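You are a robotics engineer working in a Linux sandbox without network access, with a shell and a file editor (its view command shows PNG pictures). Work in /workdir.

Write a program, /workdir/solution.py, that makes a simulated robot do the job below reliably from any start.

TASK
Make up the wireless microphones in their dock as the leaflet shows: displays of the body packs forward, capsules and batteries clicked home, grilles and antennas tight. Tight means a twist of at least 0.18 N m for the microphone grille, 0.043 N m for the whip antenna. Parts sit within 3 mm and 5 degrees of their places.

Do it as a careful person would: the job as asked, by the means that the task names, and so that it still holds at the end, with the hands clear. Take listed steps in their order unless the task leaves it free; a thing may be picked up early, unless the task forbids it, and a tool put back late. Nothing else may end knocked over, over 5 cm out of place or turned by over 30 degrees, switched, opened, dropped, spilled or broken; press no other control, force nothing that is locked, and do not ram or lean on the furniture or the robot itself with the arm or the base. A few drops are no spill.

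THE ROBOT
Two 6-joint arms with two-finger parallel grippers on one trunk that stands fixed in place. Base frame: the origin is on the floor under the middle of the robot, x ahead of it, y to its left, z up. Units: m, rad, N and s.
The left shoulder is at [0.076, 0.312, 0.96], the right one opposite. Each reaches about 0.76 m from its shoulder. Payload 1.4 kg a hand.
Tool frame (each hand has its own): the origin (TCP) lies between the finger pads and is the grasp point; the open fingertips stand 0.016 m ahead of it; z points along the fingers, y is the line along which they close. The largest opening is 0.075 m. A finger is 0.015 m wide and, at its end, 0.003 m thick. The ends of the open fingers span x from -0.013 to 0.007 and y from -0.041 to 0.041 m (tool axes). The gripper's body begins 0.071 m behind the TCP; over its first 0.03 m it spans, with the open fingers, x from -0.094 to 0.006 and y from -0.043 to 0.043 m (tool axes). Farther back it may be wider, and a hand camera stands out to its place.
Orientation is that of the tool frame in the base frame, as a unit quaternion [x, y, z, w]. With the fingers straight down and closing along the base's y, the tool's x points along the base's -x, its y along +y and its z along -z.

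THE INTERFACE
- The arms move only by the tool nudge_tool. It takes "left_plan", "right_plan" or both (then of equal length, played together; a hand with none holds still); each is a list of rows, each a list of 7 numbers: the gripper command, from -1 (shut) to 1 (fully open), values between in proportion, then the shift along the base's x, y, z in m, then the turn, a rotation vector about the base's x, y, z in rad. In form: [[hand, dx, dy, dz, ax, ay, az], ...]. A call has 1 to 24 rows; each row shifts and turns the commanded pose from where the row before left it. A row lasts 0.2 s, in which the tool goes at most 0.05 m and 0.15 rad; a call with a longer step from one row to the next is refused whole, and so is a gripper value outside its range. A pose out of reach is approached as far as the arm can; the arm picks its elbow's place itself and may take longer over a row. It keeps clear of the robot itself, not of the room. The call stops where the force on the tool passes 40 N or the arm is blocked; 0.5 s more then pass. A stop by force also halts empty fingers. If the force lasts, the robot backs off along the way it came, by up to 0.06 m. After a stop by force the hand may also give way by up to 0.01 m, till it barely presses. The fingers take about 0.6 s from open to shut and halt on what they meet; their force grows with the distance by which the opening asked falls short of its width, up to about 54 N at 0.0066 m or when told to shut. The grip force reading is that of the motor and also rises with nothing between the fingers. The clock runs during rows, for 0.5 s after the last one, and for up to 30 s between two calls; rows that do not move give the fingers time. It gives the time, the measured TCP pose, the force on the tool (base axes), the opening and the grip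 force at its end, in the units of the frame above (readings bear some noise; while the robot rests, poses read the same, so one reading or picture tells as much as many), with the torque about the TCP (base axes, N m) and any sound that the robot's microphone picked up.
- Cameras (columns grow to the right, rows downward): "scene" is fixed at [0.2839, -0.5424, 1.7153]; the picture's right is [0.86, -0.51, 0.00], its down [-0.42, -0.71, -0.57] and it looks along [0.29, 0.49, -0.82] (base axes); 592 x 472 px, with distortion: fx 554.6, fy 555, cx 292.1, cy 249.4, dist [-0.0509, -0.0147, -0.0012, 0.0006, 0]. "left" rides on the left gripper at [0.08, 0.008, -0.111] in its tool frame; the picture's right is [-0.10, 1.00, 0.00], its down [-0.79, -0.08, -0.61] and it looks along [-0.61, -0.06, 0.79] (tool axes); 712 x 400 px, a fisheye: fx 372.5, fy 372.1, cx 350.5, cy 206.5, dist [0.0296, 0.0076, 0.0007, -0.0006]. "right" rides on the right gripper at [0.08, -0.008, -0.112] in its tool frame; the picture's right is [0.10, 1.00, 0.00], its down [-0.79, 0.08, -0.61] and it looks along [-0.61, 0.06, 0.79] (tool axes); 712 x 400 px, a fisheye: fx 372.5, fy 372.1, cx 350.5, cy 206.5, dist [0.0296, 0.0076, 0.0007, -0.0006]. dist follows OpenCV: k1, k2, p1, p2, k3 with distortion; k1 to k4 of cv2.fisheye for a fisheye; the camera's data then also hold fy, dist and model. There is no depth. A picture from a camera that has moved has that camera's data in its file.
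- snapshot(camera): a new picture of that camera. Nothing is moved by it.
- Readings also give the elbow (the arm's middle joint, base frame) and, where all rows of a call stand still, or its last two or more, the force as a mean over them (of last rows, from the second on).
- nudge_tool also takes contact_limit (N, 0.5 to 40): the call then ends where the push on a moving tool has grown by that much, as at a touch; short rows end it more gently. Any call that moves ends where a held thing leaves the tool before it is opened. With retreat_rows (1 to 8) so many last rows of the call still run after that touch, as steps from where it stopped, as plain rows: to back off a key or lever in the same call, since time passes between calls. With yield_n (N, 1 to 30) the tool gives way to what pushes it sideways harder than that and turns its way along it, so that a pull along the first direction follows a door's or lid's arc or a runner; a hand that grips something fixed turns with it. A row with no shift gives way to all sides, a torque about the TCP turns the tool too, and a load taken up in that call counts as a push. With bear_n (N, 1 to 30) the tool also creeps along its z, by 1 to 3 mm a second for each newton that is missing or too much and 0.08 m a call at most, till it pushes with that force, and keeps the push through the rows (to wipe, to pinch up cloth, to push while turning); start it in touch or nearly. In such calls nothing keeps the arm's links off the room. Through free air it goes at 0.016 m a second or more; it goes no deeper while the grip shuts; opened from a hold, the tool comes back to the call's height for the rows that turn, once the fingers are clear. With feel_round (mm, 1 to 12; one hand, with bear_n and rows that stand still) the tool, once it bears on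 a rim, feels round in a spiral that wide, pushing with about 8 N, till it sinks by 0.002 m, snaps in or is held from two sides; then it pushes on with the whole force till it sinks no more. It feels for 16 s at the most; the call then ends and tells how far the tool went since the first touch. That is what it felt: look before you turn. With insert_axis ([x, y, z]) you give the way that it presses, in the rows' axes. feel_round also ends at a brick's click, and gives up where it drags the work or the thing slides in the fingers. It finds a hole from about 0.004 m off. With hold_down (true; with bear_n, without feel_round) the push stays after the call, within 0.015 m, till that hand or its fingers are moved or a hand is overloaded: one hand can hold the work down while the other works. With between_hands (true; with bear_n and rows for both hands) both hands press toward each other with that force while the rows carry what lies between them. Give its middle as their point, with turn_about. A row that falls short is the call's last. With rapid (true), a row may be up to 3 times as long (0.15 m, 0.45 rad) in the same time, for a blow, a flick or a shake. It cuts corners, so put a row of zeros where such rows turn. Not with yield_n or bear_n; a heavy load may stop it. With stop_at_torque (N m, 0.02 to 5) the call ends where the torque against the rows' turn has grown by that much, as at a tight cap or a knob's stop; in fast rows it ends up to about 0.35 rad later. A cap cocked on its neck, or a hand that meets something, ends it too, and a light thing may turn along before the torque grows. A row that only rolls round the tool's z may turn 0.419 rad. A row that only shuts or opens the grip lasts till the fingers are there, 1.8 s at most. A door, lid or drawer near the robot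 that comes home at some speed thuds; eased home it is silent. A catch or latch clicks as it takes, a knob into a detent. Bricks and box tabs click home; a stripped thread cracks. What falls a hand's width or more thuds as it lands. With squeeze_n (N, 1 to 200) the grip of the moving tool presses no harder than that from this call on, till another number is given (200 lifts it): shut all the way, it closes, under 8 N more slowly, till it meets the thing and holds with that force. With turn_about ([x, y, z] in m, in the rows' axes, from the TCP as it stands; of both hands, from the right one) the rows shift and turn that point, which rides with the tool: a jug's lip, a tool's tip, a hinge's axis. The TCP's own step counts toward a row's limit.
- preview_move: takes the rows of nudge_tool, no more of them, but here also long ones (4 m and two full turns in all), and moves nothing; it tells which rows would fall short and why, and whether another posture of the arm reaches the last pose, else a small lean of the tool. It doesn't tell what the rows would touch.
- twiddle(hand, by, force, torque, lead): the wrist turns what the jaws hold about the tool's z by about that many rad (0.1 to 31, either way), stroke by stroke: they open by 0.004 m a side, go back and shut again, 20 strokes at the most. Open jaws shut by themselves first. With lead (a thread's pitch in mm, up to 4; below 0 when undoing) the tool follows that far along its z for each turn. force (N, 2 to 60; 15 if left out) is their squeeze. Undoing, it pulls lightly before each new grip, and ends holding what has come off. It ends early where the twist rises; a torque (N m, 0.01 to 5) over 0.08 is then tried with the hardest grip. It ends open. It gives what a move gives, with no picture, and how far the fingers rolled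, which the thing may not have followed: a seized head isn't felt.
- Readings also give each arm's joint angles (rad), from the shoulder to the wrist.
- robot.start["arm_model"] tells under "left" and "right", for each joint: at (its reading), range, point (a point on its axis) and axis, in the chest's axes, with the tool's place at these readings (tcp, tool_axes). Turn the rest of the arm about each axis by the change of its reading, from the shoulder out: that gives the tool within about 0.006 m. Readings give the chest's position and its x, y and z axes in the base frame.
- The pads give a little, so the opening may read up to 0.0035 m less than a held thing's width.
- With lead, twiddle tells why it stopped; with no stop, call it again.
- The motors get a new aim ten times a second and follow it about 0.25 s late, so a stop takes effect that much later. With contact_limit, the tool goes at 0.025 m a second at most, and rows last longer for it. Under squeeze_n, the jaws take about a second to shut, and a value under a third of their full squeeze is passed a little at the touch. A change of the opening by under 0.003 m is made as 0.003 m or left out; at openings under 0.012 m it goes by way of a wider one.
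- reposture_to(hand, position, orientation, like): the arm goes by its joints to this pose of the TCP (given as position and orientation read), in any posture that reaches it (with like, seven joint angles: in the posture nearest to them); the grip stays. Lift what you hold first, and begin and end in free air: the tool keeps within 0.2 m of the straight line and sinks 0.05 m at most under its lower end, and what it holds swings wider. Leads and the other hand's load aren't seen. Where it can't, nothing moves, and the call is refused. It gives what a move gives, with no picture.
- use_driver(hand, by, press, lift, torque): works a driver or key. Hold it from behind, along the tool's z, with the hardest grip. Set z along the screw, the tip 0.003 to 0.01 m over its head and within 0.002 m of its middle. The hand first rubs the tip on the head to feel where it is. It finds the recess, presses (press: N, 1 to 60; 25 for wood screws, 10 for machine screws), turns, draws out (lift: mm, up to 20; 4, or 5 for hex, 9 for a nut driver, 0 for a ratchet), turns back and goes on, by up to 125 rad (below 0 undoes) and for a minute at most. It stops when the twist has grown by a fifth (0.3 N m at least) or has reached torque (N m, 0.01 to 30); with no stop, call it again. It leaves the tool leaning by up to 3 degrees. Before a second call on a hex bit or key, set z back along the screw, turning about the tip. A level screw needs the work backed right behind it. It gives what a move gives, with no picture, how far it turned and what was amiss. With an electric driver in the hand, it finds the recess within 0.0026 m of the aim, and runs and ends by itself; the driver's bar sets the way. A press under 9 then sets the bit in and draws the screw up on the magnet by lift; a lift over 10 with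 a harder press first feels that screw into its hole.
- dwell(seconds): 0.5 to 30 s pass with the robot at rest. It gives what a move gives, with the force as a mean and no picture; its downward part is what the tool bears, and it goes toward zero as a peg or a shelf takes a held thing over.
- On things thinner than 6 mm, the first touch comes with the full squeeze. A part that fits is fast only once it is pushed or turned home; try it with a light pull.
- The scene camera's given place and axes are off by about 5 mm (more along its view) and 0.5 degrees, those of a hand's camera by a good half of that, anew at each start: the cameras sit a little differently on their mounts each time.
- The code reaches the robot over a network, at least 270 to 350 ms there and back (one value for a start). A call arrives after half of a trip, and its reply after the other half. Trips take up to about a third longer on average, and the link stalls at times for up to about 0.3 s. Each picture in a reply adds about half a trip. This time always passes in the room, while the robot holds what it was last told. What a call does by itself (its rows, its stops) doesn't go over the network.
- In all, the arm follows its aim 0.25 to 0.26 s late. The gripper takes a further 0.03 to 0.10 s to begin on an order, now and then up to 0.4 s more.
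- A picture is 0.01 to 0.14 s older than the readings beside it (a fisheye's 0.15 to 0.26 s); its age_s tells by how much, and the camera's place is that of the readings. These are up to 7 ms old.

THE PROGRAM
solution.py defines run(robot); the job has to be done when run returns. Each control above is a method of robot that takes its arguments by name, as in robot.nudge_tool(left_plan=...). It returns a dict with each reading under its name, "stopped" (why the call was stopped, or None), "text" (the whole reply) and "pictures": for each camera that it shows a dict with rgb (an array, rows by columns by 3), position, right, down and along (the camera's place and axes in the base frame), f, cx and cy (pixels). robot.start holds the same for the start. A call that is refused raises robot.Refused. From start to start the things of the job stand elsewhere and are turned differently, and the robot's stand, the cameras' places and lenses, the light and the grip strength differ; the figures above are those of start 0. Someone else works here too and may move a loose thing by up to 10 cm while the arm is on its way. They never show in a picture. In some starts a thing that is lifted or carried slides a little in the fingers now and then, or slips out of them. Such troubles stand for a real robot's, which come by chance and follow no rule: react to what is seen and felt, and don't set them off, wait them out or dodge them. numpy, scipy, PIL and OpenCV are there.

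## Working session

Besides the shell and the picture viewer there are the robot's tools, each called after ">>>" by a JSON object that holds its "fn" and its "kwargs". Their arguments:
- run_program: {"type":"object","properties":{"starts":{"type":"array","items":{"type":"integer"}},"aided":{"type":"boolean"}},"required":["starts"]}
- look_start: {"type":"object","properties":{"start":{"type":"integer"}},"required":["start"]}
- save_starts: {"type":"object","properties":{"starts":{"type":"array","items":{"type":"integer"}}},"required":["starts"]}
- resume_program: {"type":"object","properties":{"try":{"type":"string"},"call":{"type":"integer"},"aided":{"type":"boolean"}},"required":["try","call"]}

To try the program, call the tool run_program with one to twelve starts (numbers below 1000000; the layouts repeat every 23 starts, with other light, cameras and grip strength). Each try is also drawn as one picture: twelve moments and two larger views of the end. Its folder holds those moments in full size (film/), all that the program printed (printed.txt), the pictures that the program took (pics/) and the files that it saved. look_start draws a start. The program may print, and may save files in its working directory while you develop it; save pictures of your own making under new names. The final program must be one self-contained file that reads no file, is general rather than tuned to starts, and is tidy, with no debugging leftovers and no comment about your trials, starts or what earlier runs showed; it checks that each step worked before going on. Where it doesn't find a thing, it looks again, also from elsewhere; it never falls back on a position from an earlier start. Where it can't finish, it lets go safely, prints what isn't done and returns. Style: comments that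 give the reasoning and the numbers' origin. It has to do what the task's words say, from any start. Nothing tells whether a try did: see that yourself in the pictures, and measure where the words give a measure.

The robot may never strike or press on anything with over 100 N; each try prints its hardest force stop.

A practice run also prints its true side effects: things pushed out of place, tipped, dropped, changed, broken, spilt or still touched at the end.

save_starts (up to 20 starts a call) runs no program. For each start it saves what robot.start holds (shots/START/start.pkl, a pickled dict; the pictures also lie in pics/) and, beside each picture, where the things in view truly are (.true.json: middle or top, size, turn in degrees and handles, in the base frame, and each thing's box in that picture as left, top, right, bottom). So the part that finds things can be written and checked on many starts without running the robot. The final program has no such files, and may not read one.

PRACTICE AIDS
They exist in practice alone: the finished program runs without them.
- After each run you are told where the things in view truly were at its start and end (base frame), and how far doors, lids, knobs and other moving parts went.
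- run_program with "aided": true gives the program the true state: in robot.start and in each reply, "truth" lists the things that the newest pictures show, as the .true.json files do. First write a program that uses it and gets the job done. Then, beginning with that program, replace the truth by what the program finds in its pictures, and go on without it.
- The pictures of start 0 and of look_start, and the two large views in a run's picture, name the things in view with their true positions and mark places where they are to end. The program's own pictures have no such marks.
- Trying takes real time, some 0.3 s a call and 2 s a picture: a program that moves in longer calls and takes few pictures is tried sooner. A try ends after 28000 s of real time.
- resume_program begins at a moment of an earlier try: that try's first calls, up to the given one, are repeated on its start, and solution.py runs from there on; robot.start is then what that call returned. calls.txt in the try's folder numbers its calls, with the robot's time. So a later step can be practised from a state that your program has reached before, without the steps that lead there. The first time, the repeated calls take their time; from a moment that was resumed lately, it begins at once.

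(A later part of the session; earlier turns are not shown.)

```bash
cd /workdir && export OPENBLAS_NUM_THREADS=1 PYTHONPATH=$PYTHONPATH:dev; W=200 sh dev/seg.sh 060_start198 'did not get where' 12 6; echo; W=200 sh dev/seg.sh 060_start196 'did not get round' 6 4; echo; W=170 sh dev/seg.sh 060_start202 'slipped out' 1 32
```

```text
 look 146 [891] left 
 look 147 [892] right 
 seen [2.3 0.1 1.5 4.9 -14.6 -10.7] black (464 70 797 y93 t1) dock(476 41 765 y93 t0)
 weight black pack [1.]
 look 148 [896] right 
 result [0.7 0.7 0.7] true black pack c=[0.464, 0.07, 0.796] z=[0.752, 0.841] yaw 93.0 tilt 0; est-true [-5.2 -1.5 0.3]
CHECKPOINT 896
== CH4 beige pack t=1604
 legs [('right', 55, 6, 1.8, 1.7)]
 look 149 [901] right 
 look 150 [907] right 
 [909] surprise [-4.4 -0.7 -18.1 -5.7 27.2 -0.3] q [16.3 137.2 34. 115.8 -97.7 135.6] F [1.4 -0.2 0.7]
CH4 beige pack: the right arm did not get where it was sent
 look 151 [912] scene poor:dock 146/0.55, battery 17/0.16, holder 30/0.57 ~beige pack
== CH4 beige pack t=1632
 look 152 [915] right 
 legs [('right', 60, 8, 0.4, 1.6), ('left', 0, 10, 1.6, 1.3)]
 look 153 [919] right 
 look 154 [923] right 

 weight handle [1.9]
 look 16 [70] left 
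 legs [('right', 60, 3, 0.7, 1.1)]
 look 17 [76] right 
 look 18 [80] right 
 miss [1.4 2.2 4. 4.7 -11.1 3.2] [-6. -2.9 -0.7] handle(402 137 759 y-150 t89)
CH1 handle: the fingers did not get round the handle
 look 19 [90] scene 
== CH1 handle t=151
 legs [('left', 120, 3, 0.5, 1.9), ('right', -37, 5, 2.1, 2.9)]
 look 20 [94] left 

 weight grille [0.4]
the grille slipped out of the right hand
 look 94 [401] scene 
== CH1 grille t=599
 look 95 [402] scene 
 look 96 [407] left +grille
 look 97 [410] left 
 legs [('left', -127, 1, 3.7, 1.8), ('left', 55, 0, 1.7, 1.6)]
 look 98 [414] left 
 look 99 [417] left 
CH1 grille: the grille lies otherwise than planned for
 look 100 [422] scene 
== CH1 grille t=650
 legs [('left', -135, 1, 2.9, 1.7), ('left', -105, 0, 1.6, 1.6), ('left', 50, 0, 1.7, 1.6)]
 look 101 [425] left 
 look 102 [428] left 
CH1 grille: a pose is out of reach of the left arm
 look 103 [436] left poor:handle 16/0.00, grille 85/0.15 
 retrace grille 0.15 -> 6.6 [-15.2 -0.7 -8.3 -15.6 -28.4 29.2]
 look 104 [439] scene 
== CH1 grille t=692
 look 105 [442] left 
 creep 0.0 to go 20.2 [1.3 0.8 -0.2 -5.1 -3.1 -3.2] grille(381 319 784 y-137 t110)
 creep 0.0 to go 12.3 [2.4 0.3 -0.2 -3.7 -4.5 -3.7] grille(383 318 776 y-137 t110)
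 creep 0.0 to go 4.7 [0.4 0. -0.1 -2.2 -2.8 -3.3] grille(381 318 769 y-137 t110)
 creep 0.0 to go 3.4 [0.8 0.2 0.1 2.2 -4.1 -2.5] grille(381 318 768 y-138 t110)
 weight grille [0.4]
 register 52 of 61, 1 of 1, doubt 9
 look 106 [451] left 
 legs [('right', 55, 0, 0.5, 1.8)]
 look 107 [457] right 
 look 108 [461] right 
 look 109 [470] right 
 look 110 [473] right 
```

```bash
cd /workdir && W=200 sh dev/seg.sh 060_start203 'did not come tight' 14 12 | sed 's/give.*miss/miss/'
```

```text
 stroke sq 10 None twist 0.08 end 0.07 miss [0.3 0.7 -1.4 2.3 4.7 5.3] grille(632 77 929 y0 t1) handle(631 77 834 y-51 t1) dock(609 35 765 y-107 t0)
 stroke sq 10 None twist 0.03 end 0.04 miss [0.8 0.3 -2.8 -6.8 9.3 8.5] grille(632 77 928 y-95 t1) handle(631 77 834 y-89 t1) dock(609 35 765 y-107 t0)
 stroke sq 200 [-2.1 -6.7 -8. ] twist 0.12 end 0.13 miss [0.7 -2.7 -9.1 -21.8 22.1 5.7] grille(628 69 928 y170 t3) handle(629 73 834 y-89 t3) dock(609 34 765 y-107 t0)
 stroke sq 200 [-2.1 -6.7 -8. ] twist 0.10 end 0.18 miss [0.4 -3.9 -9.5 -18.3 21.4 1. ] grille(627 68 928 y76 t3) handle(629 73 834 y-87 t3) dock(609 34 765 y-107 t0)
 stroke sq 200 [-2.1 -6.7 -8. ] twist 0.14 end 0.15 miss [-0.1 -3.2 -9.5 -17.9 24.8 -1.8] grille(627 67 928 y-15 t3) handle(629 72 834 y-85 t3) dock(609 34 765 y-107 t0)
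 stroke sq 200 [-2.1 -6.7 -8. ] twist 0.07 end 0.12 miss [1.2 -6. -9.5 -7.9 15.4 -21.7] grille(627 65 928 y-109 t4) handle(629 71 834 y-80 t4) dock(609 34 765 y-107 t0)
 stroke sq 200 [-2.1 -6.7 -8. ] twist 0.02 end 0.15 miss [1.1 -4.6 -8.4 -5.3 13.6 -8.9] grille(626 64 927 y161 t4) handle(628 71 834 y-77 t4) dock(609 34 765 y-107 t0)
 stroke sq 200 [-2.7 -8.6 -10.3] twist 0.77 end 0.18 miss [-0.2 -0.1 -12.1 -24.8 35. 18. ] grille(627 66 927 y81 t3) handle(629 72 834 y-129 t3) dock(608 33 765 y-107 t0)
 stroke sq 200 [-2.7 -8.6 -10.3] twist -0.00 end 0.28 miss [-0.4 -0.3 -11.8 -34.1 34.5 25.9] grille(628 67 927 y-8 t3) handle(629 72 834 y150 t3) dock(608 33 765 y-107 t0)
 stroke sq 200 [-2.7 -8.6 -10.3] twist 0.11 end 0.25 miss [1.1 -4. -10.6 -31.2 29.8 3. ] grille(627 66 927 y-100 t3) handle(629 71 834 y64 t3) dock(608 33 765 y-107 t0)
 stroke sq 200 [-2.7 -8.6 -10.3] twist 0.03 end 0.29 miss [1.3 -4.8 -10.5 -29.7 30.9 1.4] grille(627 66 927 y170 t3) handle(628 71 834 y-25 t3) dock(608 33 765 y-107 t0)
 stroke sq 200 [-2.7 -8.6 -10.3] twist 0.26 end 0.38 miss [1.8 -4.3 -9.9 -31.1 26.9 5.7] grille(628 65 927 y82 t3) handle(629 70 834 y-112 t3) dock(608 33 765 y-107 t0)
 register 247 of 291, 5 of 7, doubt 9
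 look 124 [866] right 
CH2 grille: the CH2 grille did not come tight
 look 125 [869] scene 
== CH2 grille t=1573
 look 126 [872] left 
 strokes right tilt 80 cost 2.8 [315. 410. 360.]
 look 127 [877] right 
 look 128 [880] right 
 look 129 [884] right 
 look 130 [889] right 
 stroke sq 10 None twist 0.06 end 0.03 miss [-0. 0.8 -1.1 -3.7 4.3 8.1] grille(631 76 927 y-13 t1) handle(630 75 834 y153 t1) dock(608 33 765 y-107 t0)
 stroke sq 10 None twist 0.08 end 0.03 miss [-0. 0.9 -2.5 -6.4 11.5 2.5] grille(628 77 927 y-106 t1) handle(629 75 834 y60 t1) dock(608 33 765 y-107 t0)
 stroke sq 200 [-2.7 -8.6 -10.3] twist 0.15 end 0.30 miss [0.5 -4.8 -9.6 -23.7 26.1 3.1] grille(627 65 927 y169 t3) handle(628 70 834 y-24 t3) dock(608 32 765 y-107 t0)
 stroke sq 200 [-2.7 -8.6 -10.3] twist 0.38 end 0.38 miss [1. -4.2 -9.8 -20.2 28.6 3.4] grille(627 64 927 y81 t4) handle(628 70 834 y-111 t4) dock(608 32 765 y-107 t0)
```

```bash
cd /workdir && sh dev/prune.sh runs/060_*; du -sh runs; dev/final.sh; cp solution.py dev/final_061.py; rm -rf dev/src_061; cp -r src dev/src_061; tail -22 solution.py; python3 -c "import solution"
```

```text
504M	runs
3372 solution.py
                if seat.done and seat.part and seat.shape in (GRILLE, ANTENNA, BATTERY):
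                    self.inspect(seat.part)
            except Trouble as trouble:
                print(trouble)
            seat.done = seat.done and seat.part is not None

    def work(self):
        for _ in range(2):
            for seat in self.seats:
                if not seat.done and self.ready_for(seat):
                    self.attend_to(seat)
            self.review()
            if all(seat.done for seat in self.seats):
                break
        self.clear_hands(put_down=True)
        for seat in self.seats:
            if not seat.done:
                print('not done:', seat.name)


def run(robot):
    Job(robot).work()
```

>>> {"fn": "run_program", "kwargs": {"starts": [207,208,209,210,211,212,213,214,215,216,217,218]}}

```text
start 207: the program ran to its end; ended at 3273 s after 1969 calls; force stops 0; side effects: none; picture: runs/061_start207/film.png
truly, at the start (base frame, m): charging dock middle [0.701, 0.007, 0.765], turned -65.0 degrees; microphone handle middle [0.58, 0.254, 0.758], turned -97.0 degrees; red channel ring middle [0.485, 0.149, 0.748], turned -174.0 degrees; microphone handle middle [0.582, 0.323, 0.758], turned -93.0 degrees; blue channel ring middle [0.449, 0.246, 0.748], turned 101.0 degrees; black body pack middle [0.752, -0.378, 0.786], turned 175.0 degrees; beige body pack middle [0.537, -0.067, 0.786], turned 158.0 degrees; microphone capsule middle [0.464, 0.332, 0.752], turned 98.0 degrees; microphone grille middle [0.476, 0.038, 0.77], turned 42.0 degrees; microphone capsule middle [0.56, 0.097, 0.752], turned 179.0 degrees; microphone grille middle [0.531, -0.157, 0.77], turned -52.0 degrees; whip antenna middle [0.541, -0.245, 0.788], turned -82.0 degrees; slim battery middle [0.45, -0.159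, 0.749], turned 22.0 degrees; whip antenna middle [0.547, -0.285, 0.788], turned -82.0 degrees; slim battery middle [0.449, -0.261, 0.749], turned -128.0 degrees; parts holder middle [0.55, -0.307, 0.75], turned -82.0 degrees
truly, at the end (base frame, m): charging dock middle [0.702, 0.005, 0.765], turned -65.0 degrees; microphone handle middle [0.689, 0.05, 0.834], turned -99.0 degrees; red channel ring middle [0.66, 0.119, 0.893], turned 137.0 degrees; microphone handle middle [0.659, 0.12, 0.834], turned -159.0 degrees; blue channel ring middle [0.69, 0.05, 0.893], turned 100.0 degrees; black body pack middle [0.723, -0.018, 0.796], turned -66.0 degrees; beige body pack middle [0.758, -0.094, 0.796], turned -66.0 degrees; microphone grille middle [0.659, 0.12, 0.927], turned 2.0 degrees; microphone grille middle [0.689, 0.05, 0.927], turned -98.0 degrees; whip antenna middle [0.765, -0.115, 0.876], turned -31.0 degrees; slim battery middle [0.752, -0.086, 0.817], turned 114.0 degrees; whip antenna middle [0.73, -0.039, 0.876], turned -147.0 degrees; slim battery middle [0.718, -0.011, 0.818], turned 114.0 degrees
CH1 grille: the CH1 grille did not come tight

start 208: the program ran to its end; ended at 2870 s after 1666 calls; force stops 0; side effects: none; picture: runs/061_start208/film.png
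truly, at the start (base frame, m): charging dock middle [0.558, -0.013, 0.765], turned 110.0 degrees; microphone handle middle [0.45, 0.206, 0.758], turned -81.0 degrees; red channel ring middle [0.338, 0.135, 0.748], turned 65.0 degrees; microphone handle middle [0.424, 0.291, 0.758], turned -85.0 degrees; blue channel ring middle [0.371, -0.037, 0.748], turned -72.0 degrees; black body pack middle [0.561, -0.435, 0.786], turned 71.0 degrees; beige body pack middle [0.291, -0.443, 0.786], turned -87.0 degrees; microphone capsule middle [0.451, -0.263, 0.752], turned -132.0 degrees; microphone grille middle [0.458, -0.44, 0.77], turned -142.0 degrees; microphone capsule middle [0.33, 0.058, 0.752], turned -39.0 degrees; microphone grille middle [0.355, -0.173, 0.77], turned -31.0 degrees; whip antenna middle [0.38, -0.276, 0.788], turned -90.0 degrees; slim battery middle [0.629, -0.251, 0.749], turned -96.0 degrees; whip antenna middle [0.38, -0.316, 0.788], turned -90.0 degrees; slim battery middle [0.528, -0.249, 0.749], turned -9.0 degrees; parts holder middle [0.38, -0.338, 0.75], turned -90.0 degrees
truly, at the end (base frame, m): charging dock middle [0.557, -0.012, 0.765], turned 110.0 degrees; microphone handle middle [0.591, -0.129, 0.834], turned 154.0 degrees; red channel ring middle [0.591, -0.13, 0.893], turned -68.0 degrees; microphone handle middle [0.565, -0.058, 0.834], turned 180.0 degrees; blue channel ring middle [0.565, -0.058, 0.893], turned -123.0 degrees; black body pack middle [0.537, 0.013, 0.796], turned 109.0 degrees; beige body pack middle [0.509, 0.09, 0.796], turned 109.0 degrees; microphone grille middle [0.565, -0.058, 0.927], turned 164.0 degrees; microphone grille middle [0.591, -0.129, 0.927], turned 168.0 degrees; whip antenna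 middle [0.532, 0.035, 0.876], turned -39.0 degrees; slim battery middle [0.514, 0.082, 0.817], turned 109.0 degrees; whip antenna middle [0.504, 0.111, 0.876], turned -40.0 degrees; slim battery middle [0.542, 0.005, 0.817], turned 109.0 degrees; parts holder middle [0.379, -0.336, 0.75], turned -90.0 degrees
CH1 grille: the right arm was stopped: stopped in row 9 (right hand): the held thing left the tool; the commanded pose is now the measured one
CH2 grille: a pose is out of reach of the right arm
CH2 grille: the right arm was stopped: stopped in row 16 (right hand): the held thing left the tool; the commanded pose is now the measured one
CH3 black pack: the right arm was stopped: stopped in row 6 (right hand): the held thing left the tool; the commanded pose is now the measured one
the black pack slipped out of the right hand
CH3 black pack: the fingers did not get round the black pack

start 209: the program ran to its end; ended at 3176 s after 1814 calls; force stops 0; side effects: none; picture: runs/061_start209/film.png
truly, at the start (base frame, m): charging dock middle [0.59, 0.06, 0.765], turned -90.0 degrees; microphone handle middle [0.564, 0.298, 0.758], turned -88.0 degrees; red channel ring middle [0.718, 0.011, 0.748], turned 158.0 degrees; microphone handle middle [0.519, 0.397, 0.758], turned -81.0 degrees; blue channel ring middle [0.455, 0.032, 0.748], turned -74.0 degrees; black body pack middle [0.473, -0.136, 0.786], turned 44.0 degrees; beige body pack middle [0.673, -0.353, 0.786], turned -172.0 degrees; microphone capsule middle [0.398, 0.265, 0.752], turned -59.0 degrees; microphone grille middle [0.483, 0.099, 0.77], turned 19.0 degrees; microphone capsule middle [0.389, 0.088, 0.752], turned 58.0 degrees; microphone grille middle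 [0.499, 0.217, 0.77], turned 88.0 degrees; whip antenna middle [0.594, -0.179, 0.788], turned -89.0 degrees; slim battery middle [0.438, -0.272, 0.749], turned 68.0 degrees; whip antenna middle [0.594, -0.219, 0.788], turned -89.0 degrees; slim battery middle [0.411, -0.051, 0.749], turned 40.0 degrees
truly, at the end (base frame, m): charging dock middle [0.563, 0.174, 0.765], turned -97.0 degrees; microphone handle middle [0.587, 0.295, 0.834], turned 113.0 degrees; microphone handle middle [0.577, 0.219, 0.834], turned 109.0 degrees; blue channel ring middle [0.577, 0.22, 0.893], turned 161.0 degrees; black body pack middle [0.57, 0.142, 0.796], turned -97.0 degrees; beige body pack middle [0.56, 0.061, 0.796], turned -97.0 degrees; microphone grille middle [0.577, 0.219, 0.927], turned -117.0 degrees; microphone grille middle [0.587, 0.295, 0.927], turned -46.0 degrees; whip antenna middle [0.565, 0.121, 0.876], turned -29.0 degrees; slim battery middle [0.559, 0.071, 0.817], turned 83.0 degrees; whip antenna middle [0.556, 0.04, 0.876], turned -45.0 degrees; slim battery middle [0.569, 0.152, 0.818], turned -97.0 degrees
CH1 handle: the fingers did not get round the handle
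CH2 handle: the left arm was stopped: stopped in row 3 (left hand): the held thing left the tool; the commanded pose is now the measured one
the handle slipped out of the left hand
CH1 red ring: no grasp brings it to its place
CH3 battery: the right arm was stopped: stopped in row 10 (right hand): the held thing left the tool; the commanded pose is now the measured one
the battery slipped out of the right hand
CH4 battery: the right arm was stopped: stopped in row 12 (right hand): the held thing left the tool; the commanded pose is now the measured one
the battery slipped out of the right hand

start 210: the program ran to its end; ended at 2650 s after 1560 calls; force stops 0; side effects: none; picture: runs/061_start210/film.png
truly, at the start (base frame, m): charging dock middle [0.642, 0.121, 0.765], turned 86.0 degrees; microphone handle middle [0.46, 0.366, 0.758], turned -86.0 degrees; red channel ring middle [0.51, 0.25, 0.748], turned 64.0 degrees; microphone handle middle [0.556, 0.433, 0.758], turned -90.0 degrees; blue channel ring middle [0.404, 0.129, 0.748], turned -90.0 degrees; black body pack middle [0.47, -0.362, 0.786], turned 95.0 degrees; beige body pack middle [0.506, -0.11, 0.786], turned -92.0 degrees; microphone capsule middle [0.36, 0.279, 0.752], turned 128.0 degrees; microphone grille middle [0.501, 0.149, 0.77], turned -154.0 degrees; microphone capsule middle [0.638, -0.118, 0.752], turned -93.0 degrees; microphone grille middle [0.512, 0.039, 0.77], turned -79.0 degrees; whip antenna middle [0.43, -0.126, 0.788], turned -90.0 degrees; slim battery middle [0.373, 0.039, 0.749], turned -54.0 degrees; whip antenna middle [0.43, -0.166, 0.788], turned -90.0 degrees; slim battery middle [0.352, -0.103, 0.749], turned -136.0 degrees;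 parts holder middle [0.43, -0.188, 0.75], turned -90.0 degrees
truly, at the end (base frame, m): charging dock middle [0.642, 0.123, 0.765], turned 86.0 degrees; microphone handle middle [0.626, 0.001, 0.834], turned -70.0 degrees; red channel ring middle [0.626, 0.002, 0.893], turned 34.0 degrees; microphone handle middle [0.631, 0.077, 0.834], turned 46.0 degrees; blue channel ring middle [0.63, 0.077, 0.893], turned 77.0 degrees; black body pack middle [0.633, 0.153, 0.796], turned 86.0 degrees; beige body pack middle [0.64, 0.235, 0.796], turned 86.0 degrees; microphone grille middle [0.631, 0.077, 0.927], turned -41.0 degrees; microphone grille middle [0.626, 0.001, 0.927], turned -107.0 degrees; whip antenna middle [0.637, 0.175, 0.876], turned -46.0 degrees; slim battery middle [0.635, 0.144, 0.817], turned 86.0 degrees; whip antenna middle [0.643, 0.257, 0.876], turned -23.0 degrees; slim battery middle [0.641, 0.226, 0.818], turned 86.0 degrees

start 211: the program ran to its end; ended at 2920 s after 1700 calls; force stops 0; side effects: none; picture: runs/061_start211/film.png
truly, at the start (base frame, m): charging dock middle [0.561, 0.292, 0.765], turned 9.0 degrees; microphone handle middle [0.511, 0.409, 0.758], turned -88.0 degrees; red channel ring middle [0.585, 0.532, 0.748], turned 86.0 degrees; microphone handle middle [0.491, 0.476, 0.758], turned -93.0 degrees; blue channel ring middle [0.461, -0.004, 0.748], turned 73.0 degrees; black body pack middle [0.398, -0.281, 0.786], turned -139.0 degrees; beige body pack middle [0.552, 0.041, 0.786], turned 100.0 degrees; microphone capsule middle [0.416, 0.08, 0.752], turned -6.0 degrees; microphone grille middle [0.625, 0.164, 0.77], turned 43.0 degrees; microphone capsule middle [0.483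, 0.127, 0.752], turned -147.0 degrees; microphone grille middle [0.686, 0.063, 0.77], turned 79.0 degrees; whip antenna middle [0.519, -0.074, 0.788], turned -106.0 degrees; slim battery middle [0.497, -0.314, 0.749], turned -37.0 degrees; whip antenna middle [0.507, -0.113, 0.788], turned -106.0 degrees; slim battery middle [0.357, -0.108, 0.749], turned -76.0 degrees; parts holder middle [0.501, -0.134, 0.75], turned -106.0 degrees
truly, at the end (base frame, m): charging dock middle [0.472, 0.328, 0.765], turned 37.0 degrees; microphone handle middle [0.37, 0.261, 0.834], turned 31.0 degrees; red channel ring middle [0.369, 0.261, 0.893], turned 118.0 degrees; microphone handle middle [0.43, 0.307, 0.834], turned 4.0 degrees; blue channel ring middle [0.43, 0.307, 0.893], turned 120.0 degrees; black body pack middle [0.49, 0.355, 0.796], turned 35.0 degrees; beige body pack middle [0.556, 0.404, 0.796], turned 35.0 degrees; microphone grille middle [0.37, 0.261, 0.927], turned 72.0 degrees; microphone grille middle [0.43, 0.307, 0.927], turned 101.0 degrees; whip antenna middle [0.509, 0.366, 0.876], turned -94.0 degrees; slim battery middle [0.55, 0.397, 0.817], turned 35.0 degrees; whip antenna middle [0.575, 0.415, 0.876], turned -76.0 degrees; slim battery middle [0.484, 0.348, 0.817], turned 35.0 degrees
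CH1 handle: the handle is not where it was thought to be
CH2 capsule: the capsule is not where it was thought to be
CH1 grille: the left arm was stopped: stopped in row 20 (left hand): the held thing left the tool; the commanded pose is now the measured one

start 212: the program ran to its end; ended at 2970 s after 1760 calls; force stops 0; side effects: none; picture: runs/061_start212/film.png
truly, at the start (base frame, m): charging dock middle [0.577, -0.155, 0.765], turned -88.0 degrees; microphone handle middle [0.49, 0.101, 0.758], turned -96.0 degrees; red channel ring middle [0.476, 0.031, 0.748], turned -40.0 degrees; microphone handle middle [0.53, 0.208, 0.758], turned -125.0 degrees; blue channel ring middle [0.479, -0.063, 0.748], turned 160.0 degrees; black body pack middle [0.392, -0.173, 0.786], turned 104.0 degrees; beige body pack middle [0.417, -0.297, 0.786], turned 96.0 degrees; microphone capsule middle [0.476, -0.161, 0.752], turned -42.0 degrees; microphone grille middle [0.476, -0.227, 0.77], turned -88.0 degrees; microphone capsule middle [0.63, 0.056, 0.752], turned -65.0 degrees; microphone grille middle [0.693, -0.547, 0.77], turned 6.0 degrees; whip antenna middle [0.48, -0.376, 0.788], turned -90.0 degrees; slim battery middle [0.54, -0.502, 0.773], turned -127.0 degrees; whip antenna middle [0.48, -0.416, 0.788], turned -90.0 degrees; slim battery middle [0.405, -0.406, 0.749], turned 46.0 degrees; parts holder middle [0.48, -0.438, 0.75], turned -90.0 degrees
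truly, at the end (base frame, m): charging dock middle [0.577, -0.158, 0.765], turned -88.0 degrees; microphone handle middle [0.58, -0.035, 0.834], turned 49.0 degrees; red channel ring middle [0.579, -0.036, 0.893], turned 108.0 degrees; microphone handle middle [0.583, -0.111, 0.834], turned 9.0 degrees; blue channel ring middle [0.582, -0.111, 0.893], turned -80.0 degrees; black body pack middle [0.588, -0.188, 0.796], turned -88.0 degrees; beige body pack middle [0.591, -0.27, 0.796], turned -88.0 degrees; microphone grille middle [0.58, -0.035, 0.927], turned 130.0 degrees; microphone grille middle [0.583, -0.111, 0.927], turned 141.0 degrees; whip antenna middle [0.586, -0.21, 0.876], turned -48.0 degrees; slim battery middle [0.589, -0.261, 0.818], turned -88.0 degrees; whip antenna middle [0.59, -0.292, 0.876], turned -57.0 degrees; slim battery middle [0.585, -0.179, 0.818], turned 92.0 degrees; parts holder middle [0.48, -0.438, 0.75], turned -90.0 degrees
CH1 grille: the grille is not where it was thought to be
CH2 grille: the grille is not where it was thought to be

start 213: the program ran to its end; ended at 2858 s after 1715 calls; force stops 0; side effects: none; picture: runs/061_start213/film.png
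truly, at the start (base frame, m): charging dock middle [0.583, 0.03, 0.765], turned -74.0 degrees; microphone handle middle [0.46, 0.257, 0.758], turned -81.0 degrees; red channel ring middle [0.444, -0.122, 0.748], turned 129.0 degrees; microphone handle middle [0.522, 0.374, 0.758], turned -117.0 degrees; blue channel ring middle [0.374, 0.156, 0.748], turned 8.0 degrees; black body pack middle [0.36, -0.289, 0.786], turned 108.0 degrees; beige body pack middle [0.52, -0.373, 0.786], turned -153.0 degrees; microphone capsule middle [0.411, 0.044, 0.752], turned -65.0 degrees; microphone grille middle [0.542, -0.206, 0.77], turned -169.0 degrees; microphone capsule middle [0.363, 0.06, 0.752], turned 179.0 degrees; microphone grille middle [0.353, -0.207, 0.77], turned 176.0 degrees; whip antenna middle [0.43, -0.226, 0.788], turned -90.0 degrees; slim battery middle [0.644, -0.193, 0.749], turned -41.0 degrees; whip antenna middle [0.43, -0.266, 0.788], turned -90.0 degrees; slim battery middle [0.608, -0.288, 0.749], turned 89.0 degrees; parts holder middle [0.43, -0.288, 0.75], turned -90.0 degrees
truly, at the end (base frame, m): charging dock middle [0.584, 0.028, 0.765], turned -74.0 degrees; microphone handle middle [0.557, 0.148, 0.834], turned 156.0 degrees; red channel ring middle [0.558, 0.148, 0.893], turned 43.0 degrees; microphone handle middle [0.579, 0.075, 0.834], turned -163.0 degrees; blue channel ring middle [0.579, 0.074, 0.893], turned -73.0 degrees; black body pack middle [0.601, 0.001, 0.796], turned -74.0 degrees; beige body pack middle [0.624, -0.077, 0.796], turned -74.0 degrees; microphone grille middle [0.557, 0.148, 0.927], turned 87.0 degrees; microphone grille middle [0.579, 0.075, 0.927], turned 89.0 degrees; whip antenna middle [0.605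, -0.02, 0.876], turned -23.0 degrees; slim battery middle [0.62, -0.069, 0.818], turned 107.0 degrees; whip antenna middle [0.629, -0.099, 0.876], turned -13.0 degrees; slim battery middle [0.597, 0.009, 0.818], turned 106.0 degrees; parts holder middle [0.429, -0.286, 0.75], turned -90.0 degrees
CH2 capsule: the left arm would come too near the robot itself
CH3 battery: the battery lies otherwise than planned for
CH4 battery: the right arm would come too near the robot itself

start 214: the program ran to its end; ended at 4183 s after 2291 calls; force stops 0; side effects: none; picture: runs/061_start214/film.png
truly, at the start (base frame, m): charging dock middle [0.627, -0.04, 0.765], turned 87.0 degrees; microphone handle middle [0.558, 0.201, 0.758], turned -88.0 degrees; red channel ring middle [0.371, 0.216, 0.748], turned 151.0 degrees; microphone handle middle [0.521, 0.294, 0.758], turned -94.0 degrees; blue channel ring middle [0.405, 0.149, 0.748], turned 81.0 degrees; black body pack middle [0.531, -0.407, 0.786], turned 73.0 degrees; beige body pack middle [0.356, -0.378, 0.786], turned 125.0 degrees; microphone capsule middle [0.357, -0.028, 0.752], turned -31.0 degrees; microphone grille middle [0.461, -0.199, 0.77], turned -8.0 degrees; microphone capsule middle [0.416, -0.116, 0.752], turned -9.0 degrees; microphone grille middle [0.665, -0.455, 0.77], turned 77.0 degrees; whip antenna middle [0.43, -0.276, 0.788], turned -90.0 degrees; slim battery middle [0.483, -0.287, 0.773], turned -59.0 degrees; whip antenna middle [0.43, -0.316, 0.788], turned -90.0 degrees; slim battery middle [0.616, -0.28, 0.749], turned -12.0 degrees; parts holder middle [0.43, -0.338, 0.75], turned -90.0 degrees
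truly, at the end (base frame, m): charging dock middle [0.58, -0.043, 0.765], turned 98.0 degrees; microphone handle middle [0.589, -0.165, 0.834], turned -2.0 degrees; red channel ring middle [0.589, -0.165, 0.893], turned -123.0 degrees; microphone handle middle [0.578, -0.091, 0.834], turned -26.0 degrees; blue channel ring middle [0.578, -0.09, 0.893], turned 153.0 degrees; black body pack middle [0.567, -0.015, 0.796], turned 98.0 degrees; beige body pack middle [0.555, 0.067, 0.796], turned 96.0 degrees; microphone grille middle [0.589, -0.165, 0.927], turned 98.0 degrees; microphone grille middle [0.578, -0.091, 0.927], turned 123.0 degrees; whip antenna middle [0.555, 0.089, 0.876], turned -48.0 degrees; slim battery middle [0.478, -0.293, 0.758], turned -89.0 degrees; whip antenna middle [0.566, 0.007, 0.876], turned -23.0 degrees; slim battery middle [0.57, -0.023, 0.818], turned 98.0 degrees; parts holder middle [0.43, -0.336, 0.75], turned -90.0 degrees
CH2 grille: the right arm was stopped: stopped in row 5 (right hand): the held thing left the tool; the commanded pose is now the measured one
the grille slipped out of the right hand
CH3 black pack: the right arm was stopped: stopped in row 4 (right hand): the held thing left the tool; the commanded pose is now the measured one
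the black pack slipped out of the right hand
CH3 black pack: the fingers did not get round the black pack
CH3 antenna: the antenna is not where it was thought to be
CH3 antenna: the antenna is not where it was thought to be
CH3 battery: the battery is not where it was thought to be
CH4 battery: the battery is not where it was thought to be
CH4 battery: the battery is gone from its place
CH4 battery: the battery is not where it was thought to be
CH4 battery: the battery is gone from its place
CH4 battery: the battery is not where it was thought to be
CH4 battery: the battery is not where it was thought to be
CH4 battery: the battery is gone from its place
CH4 battery: the battery is not where it was thought to be
CH4 battery: the battery is not where it was thought to be
CH4 battery: the battery is gone from its place
CH4 battery: the battery is not where it was thought to be
CH4 battery: the battery is not where it was thought to be
CH4 battery: the battery is gone from its place
CH4 battery: the battery is not where it was thought to be
CH4 battery: the battery is not where it was thought to be
CH4 battery: the battery is not where it was thought to be
not done: CH4 battery

start 215: the program ran to its end; ended at 3557 s after 2032 calls; force stops 0; side effects: none; picture: runs/061_start215/film.png
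truly, at the start (base frame, m): charging dock middle [0.69, -0.066, 0.765], turned 95.0 degrees; microphone handle middle [0.677, 0.253, 0.758], turned -79.0 degrees; red channel ring middle [0.486, 0.202, 0.748], turned -66.0 degrees; microphone handle middle [0.518, 0.403, 0.758], turned -121.0 degrees; blue channel ring middle [0.411, 0.161, 0.748], turned 126.0 degrees; black body pack middle [0.643, -0.347, 0.786], turned -126.0 degrees; beige body pack middle [0.499, -0.093, 0.786], turned 14.0 degrees; microphone capsule middle [0.586, -0.07, 0.752], turned 9.0 degrees; microphone grille middle [0.635, 0.167, 0.77], turned 143.0 degrees; microphone capsule middle [0.411, -0.144, 0.752], turned -142.0 degrees; microphone grille middle [0.507, 0.075, 0.77], turned 93.0 degrees; whip antenna middle [0.48, -0.176, 0.788], turned -90.0 degrees; slim battery middle [0.567, -0.237, 0.749], turned -4.0 degrees; whip antenna middle [0.48, -0.216, 0.788], turned -90.0 degrees; slim battery middle [0.4, -0.253, 0.749], turned 19.0 degrees; parts holder middle [0.48, -0.238, 0.75], turned -90.0 degrees
truly, at the end (base frame, m): charging dock middle [0.658, -0.071, 0.765], turned 103.0 degrees; microphone handle middle [0.677, -0.192, 0.834], turned 4.0 degrees; red channel ring middle [0.677, -0.191, 0.893], turned -37.0 degrees; microphone handle middle [0.66, -0.118, 0.834], turned -52.0 degrees; blue channel ring middle [0.66, -0.118, 0.893], turned -112.0 degrees; black body pack middle [0.643, -0.044, 0.796], turned 103.0 degrees; beige body pack middle [0.624, 0.036, 0.796], turned 101.0 degrees; microphone grille middle [0.66, -0.118, 0.927], turned -143.0 degrees; microphone grille middle [0.677, -0.192, 0.927], turned 122.0 degrees; whip antenna middle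 [0.64, -0.022, 0.876], turned -57.0 degrees; slim battery middle [0.646, -0.052, 0.818], turned 102.0 degrees; whip antenna middle [0.622, 0.058, 0.876], turned -48.0 degrees; slim battery middle [0.628, 0.028, 0.817], turned 101.0 degrees
CH1 handle: the right arm was stopped: stopped in row 4 (right hand): the held thing left the tool; the commanded pose is now the measured one
the handle slipped out of the right hand
CH2 handle: the handle is not where it was thought to be
CH2 capsule: the right arm was stopped: stopped in row 7 (right hand): the held thing left the tool; the commanded pose is now the measured one
the capsule slipped out of the right hand
CH3 black pack: the left arm was stopped: stopped in row 3 (left hand): the held thing left the tool; the commanded pose is now the measured one
the black pack slipped out of the left hand
CH4 beige pack: the right arm was stopped: stopped in row 4 (right hand): the held thing left the tool; the commanded pose is now the measured one
the beige pack slipped out of the right hand

start 216: the program ran to its end; ended at 2758 s after 1687 calls; force stops 0; side effects: none; picture: runs/061_start216/film.png
truly, at the start (base frame, m): charging dock middle [0.594, 0.019, 0.765], turned -78.0 degrees; microphone handle middle [0.524, 0.227, 0.758], turned -86.0 degrees; red channel ring middle [0.362, 0.027, 0.748], turned -68.0 degrees; microphone handle middle [0.42, 0.345, 0.758], turned -83.0 degrees; blue channel ring middle [0.39, 0.179, 0.748], turned -111.0 degrees; black body pack middle [0.435, -0.432, 0.786], turned -159.0 degrees; beige body pack middle [0.671, -0.28, 0.786], turned -172.0 degrees; microphone capsule middle [0.421, 0.037, 0.752], turned 17.0 degrees; microphone grille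 middle [0.357, -0.152, 0.77], turned -20.0 degrees; microphone capsule middle [0.479, -0.045, 0.752], turned 175.0 degrees; microphone grille middle [0.468, 0.095, 0.77], turned 3.0 degrees; whip antenna middle [0.441, -0.152, 0.788], turned -89.0 degrees; slim battery middle [0.576, -0.205, 0.749], turned 152.0 degrees; whip antenna middle [0.442, -0.192, 0.788], turned -89.0 degrees; slim battery middle [0.366, -0.324, 0.749], turned 160.0 degrees; parts holder middle [0.443, -0.214, 0.75], turned -89.0 degrees
truly, at the end (base frame, m): charging dock middle [0.594, 0.017, 0.765], turned -78.0 degrees; microphone handle middle [0.577, 0.139, 0.834], turned -154.0 degrees; red channel ring middle [0.577, 0.138, 0.893], turned -83.0 degrees; microphone handle middle [0.592, 0.064, 0.834], turned -36.0 degrees; blue channel ring middle [0.593, 0.064, 0.893], turned -113.0 degrees; black body pack middle [0.61, -0.01, 0.796], turned -78.0 degrees; beige body pack middle [0.627, -0.09, 0.796], turned -78.0 degrees; microphone grille middle [0.592, 0.064, 0.927], turned 1.0 degrees; microphone grille middle [0.577, 0.139, 0.927], turned -38.0 degrees; whip antenna middle [0.612, -0.032, 0.876], turned -40.0 degrees; slim battery middle [0.606, -0.001, 0.817], turned 101.0 degrees; whip antenna middle [0.629, -0.112, 0.876], turned -96.0 degrees; slim battery middle [0.623, -0.082, 0.818], turned 102.0 degrees

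start 217: the program ran to its end; ended at 2630 s after 1546 calls; force stops 0; side effects: none; picture: runs/061_start217/film.png
truly, at the start (base frame, m): charging dock middle [0.621, -0.055, 0.765], turned -78.0 degrees; microphone handle middle [0.491, 0.155, 0.758], turned -87.0 degrees; red channel ring middle [0.356, 0.215, 0.748], turned -162.0 degrees; microphone handle middle [0.524, 0.266, 0.758], turned -98.0 degrees; blue channel ring middle [0.373, -0.008, 0.748], turned 79.0 degrees; black body pack middle [0.623, -0.322, 0.786], turned -32.0 degrees; beige body pack middle [0.504, -0.131, 0.786], turned -88.0 degrees; microphone capsule middle [0.356, 0.094, 0.752], turned 89.0 degrees; microphone grille middle [0.399, -0.141, 0.77], turned -8.0 degrees; microphone capsule middle [0.374, -0.243, 0.752], turned -33.0 degrees; microphone grille middle [0.483, 0.017, 0.77], turned 13.0 degrees; whip antenna middle [0.408, -0.348, 0.788], turned -90.0 degrees; slim battery middle [0.479, -0.252, 0.749], turned -169.0 degrees; whip antenna middle [0.408, -0.388, 0.788], turned -90.0 degrees; slim battery middle [0.613, -0.544, 0.749], turned 6.0 degrees; parts holder middle [0.409, -0.41, 0.75], turned -90.0 degrees
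truly, at the end (base frame, m): charging dock middle [0.621, -0.057, 0.765], turned -78.0 degrees; microphone handle middle [0.603, 0.065, 0.834], turned -178.0 degrees; red channel ring middle [0.603, 0.064, 0.893], turned 148.0 degrees; microphone handle middle [0.619, -0.01, 0.834], turned -150.0 degrees; blue channel ring middle [0.619, -0.01, 0.893], turned 29.0 degrees; black body pack middle [0.637, -0.084, 0.796], turned -79.0 degrees; beige body pack middle [0.655, -0.164, 0.796], turned -78.0 degrees; microphone grille middle [0.619, -0.01, 0.927], turned -53.0 degrees; microphone grille middle [0.603, 0.065, 0.927], turned -13.0 degrees; whip antenna middle [0.639, -0.106, 0.876], turned -9.0 degrees; slim battery middle [0.633, -0.075, 0.817], turned 100.0 degrees; whip antenna middle [0.657, -0.186, 0.876], turned -8.0 degrees; slim battery middle [0.651, -0.156, 0.818], turned 102.0 degrees; parts holder middle [0.409, -0.41, 0.75], turned -90.0 degrees

start 218: the program ran to its end; ended at 2541 s after 1510 calls; force stops 0; side effects: none; picture: runs/061_start218/film.png
truly, at the start (base frame, m): charging dock middle [0.607, -0.054, 0.765], turned -98.0 degrees; microphone handle middle [0.518, 0.161, 0.758], turned -96.0 degrees; red channel ring middle [0.456, 0.007, 0.748], turned -72.0 degrees; microphone handle middle [0.53, 0.272, 0.758], turned -127.0 degrees; blue channel ring middle [0.358, 0.079, 0.748], turned -112.0 degrees; black body pack middle [0.525, -0.508, 0.786], turned -40.0 degrees; beige body pack middle [0.653, -0.322, 0.786], turned 32.0 degrees; microphone capsule middle [0.437, -0.224, 0.752], turned 12.0 degrees; microphone grille middle [0.336, -0.262, 0.77], turned -118.0 degrees; microphone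 capsule middle [0.544, -0.269, 0.752], turned 26.0 degrees; microphone grille middle [0.414, -0.134, 0.77], turned 75.0 degrees; whip antenna middle [0.43, -0.326, 0.788], turned -90.0 degrees; slim battery middle [0.36, -0.353, 0.749], turned -145.0 degrees; whip antenna middle [0.43, -0.366, 0.788], turned -90.0 degrees; slim battery middle [0.648, -0.442, 0.749], turned 7.0 degrees; parts holder middle [0.43, -0.388, 0.75], turned -90.0 degrees
truly, at the end (base frame, m): charging dock middle [0.606, -0.056, 0.765], turned -98.0 degrees; microphone handle middle [0.632, 0.064, 0.834], turned -46.0 degrees; red channel ring middle [0.632, 0.064, 0.893], turned 17.0 degrees; microphone handle middle [0.62, -0.011, 0.834], turned 134.0 degrees; blue channel ring middle [0.62, -0.012, 0.893], turned -180.0 degrees; black body pack middle [0.612, -0.087, 0.796], turned -98.0 degrees; beige body pack middle [0.6, -0.168, 0.796], turned -99.0 degrees; microphone grille middle [0.62, -0.011, 0.927], turned -137.0 degrees; microphone grille middle [0.632, 0.064, 0.927], turned 166.0 degrees; whip antenna middle [0.607, -0.109, 0.876], turned -24.0 degrees; slim battery middle [0.599, -0.159, 0.818], turned 81.0 degrees; whip antenna middle [0.594, -0.19, 0.876], turned -18.0 degrees; slim battery middle [0.611, -0.078, 0.817], turned 82.0 degrees; parts holder middle [0.43, -0.388, 0.75], turned -90.0 degrees
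CH4 beige pack: the fingers did not get round the beige pack
```

```bash
cd /workdir; du -sh runs/061_start214; ls runs/061_start214/pics | tail -12; for s in 207 208 210 211 212 213 215 216 217 218; do sh dev/prune.sh runs/061_start$s; done; du -sh runs; tail -5 runs/061_start214/calls.txt | cut -c1-300
```

```text
165M	runs/061_start214
948_right.json
948_right.png
973_right.json
973_right.png
977_right.json
977_right.png
982_right.json
982_right.png
992_scene.json
992_scene.png
997_right.json
997_right.png
775M	runs
2287 4172.0 s preview_move
2288 4176.4 s nudge_tool
2289 4176.8 s snapshot
2290 4178.2 s preview_move
2291 4182.9 s nudge_tool
```

View /workdir/runs/061_start214/film.png

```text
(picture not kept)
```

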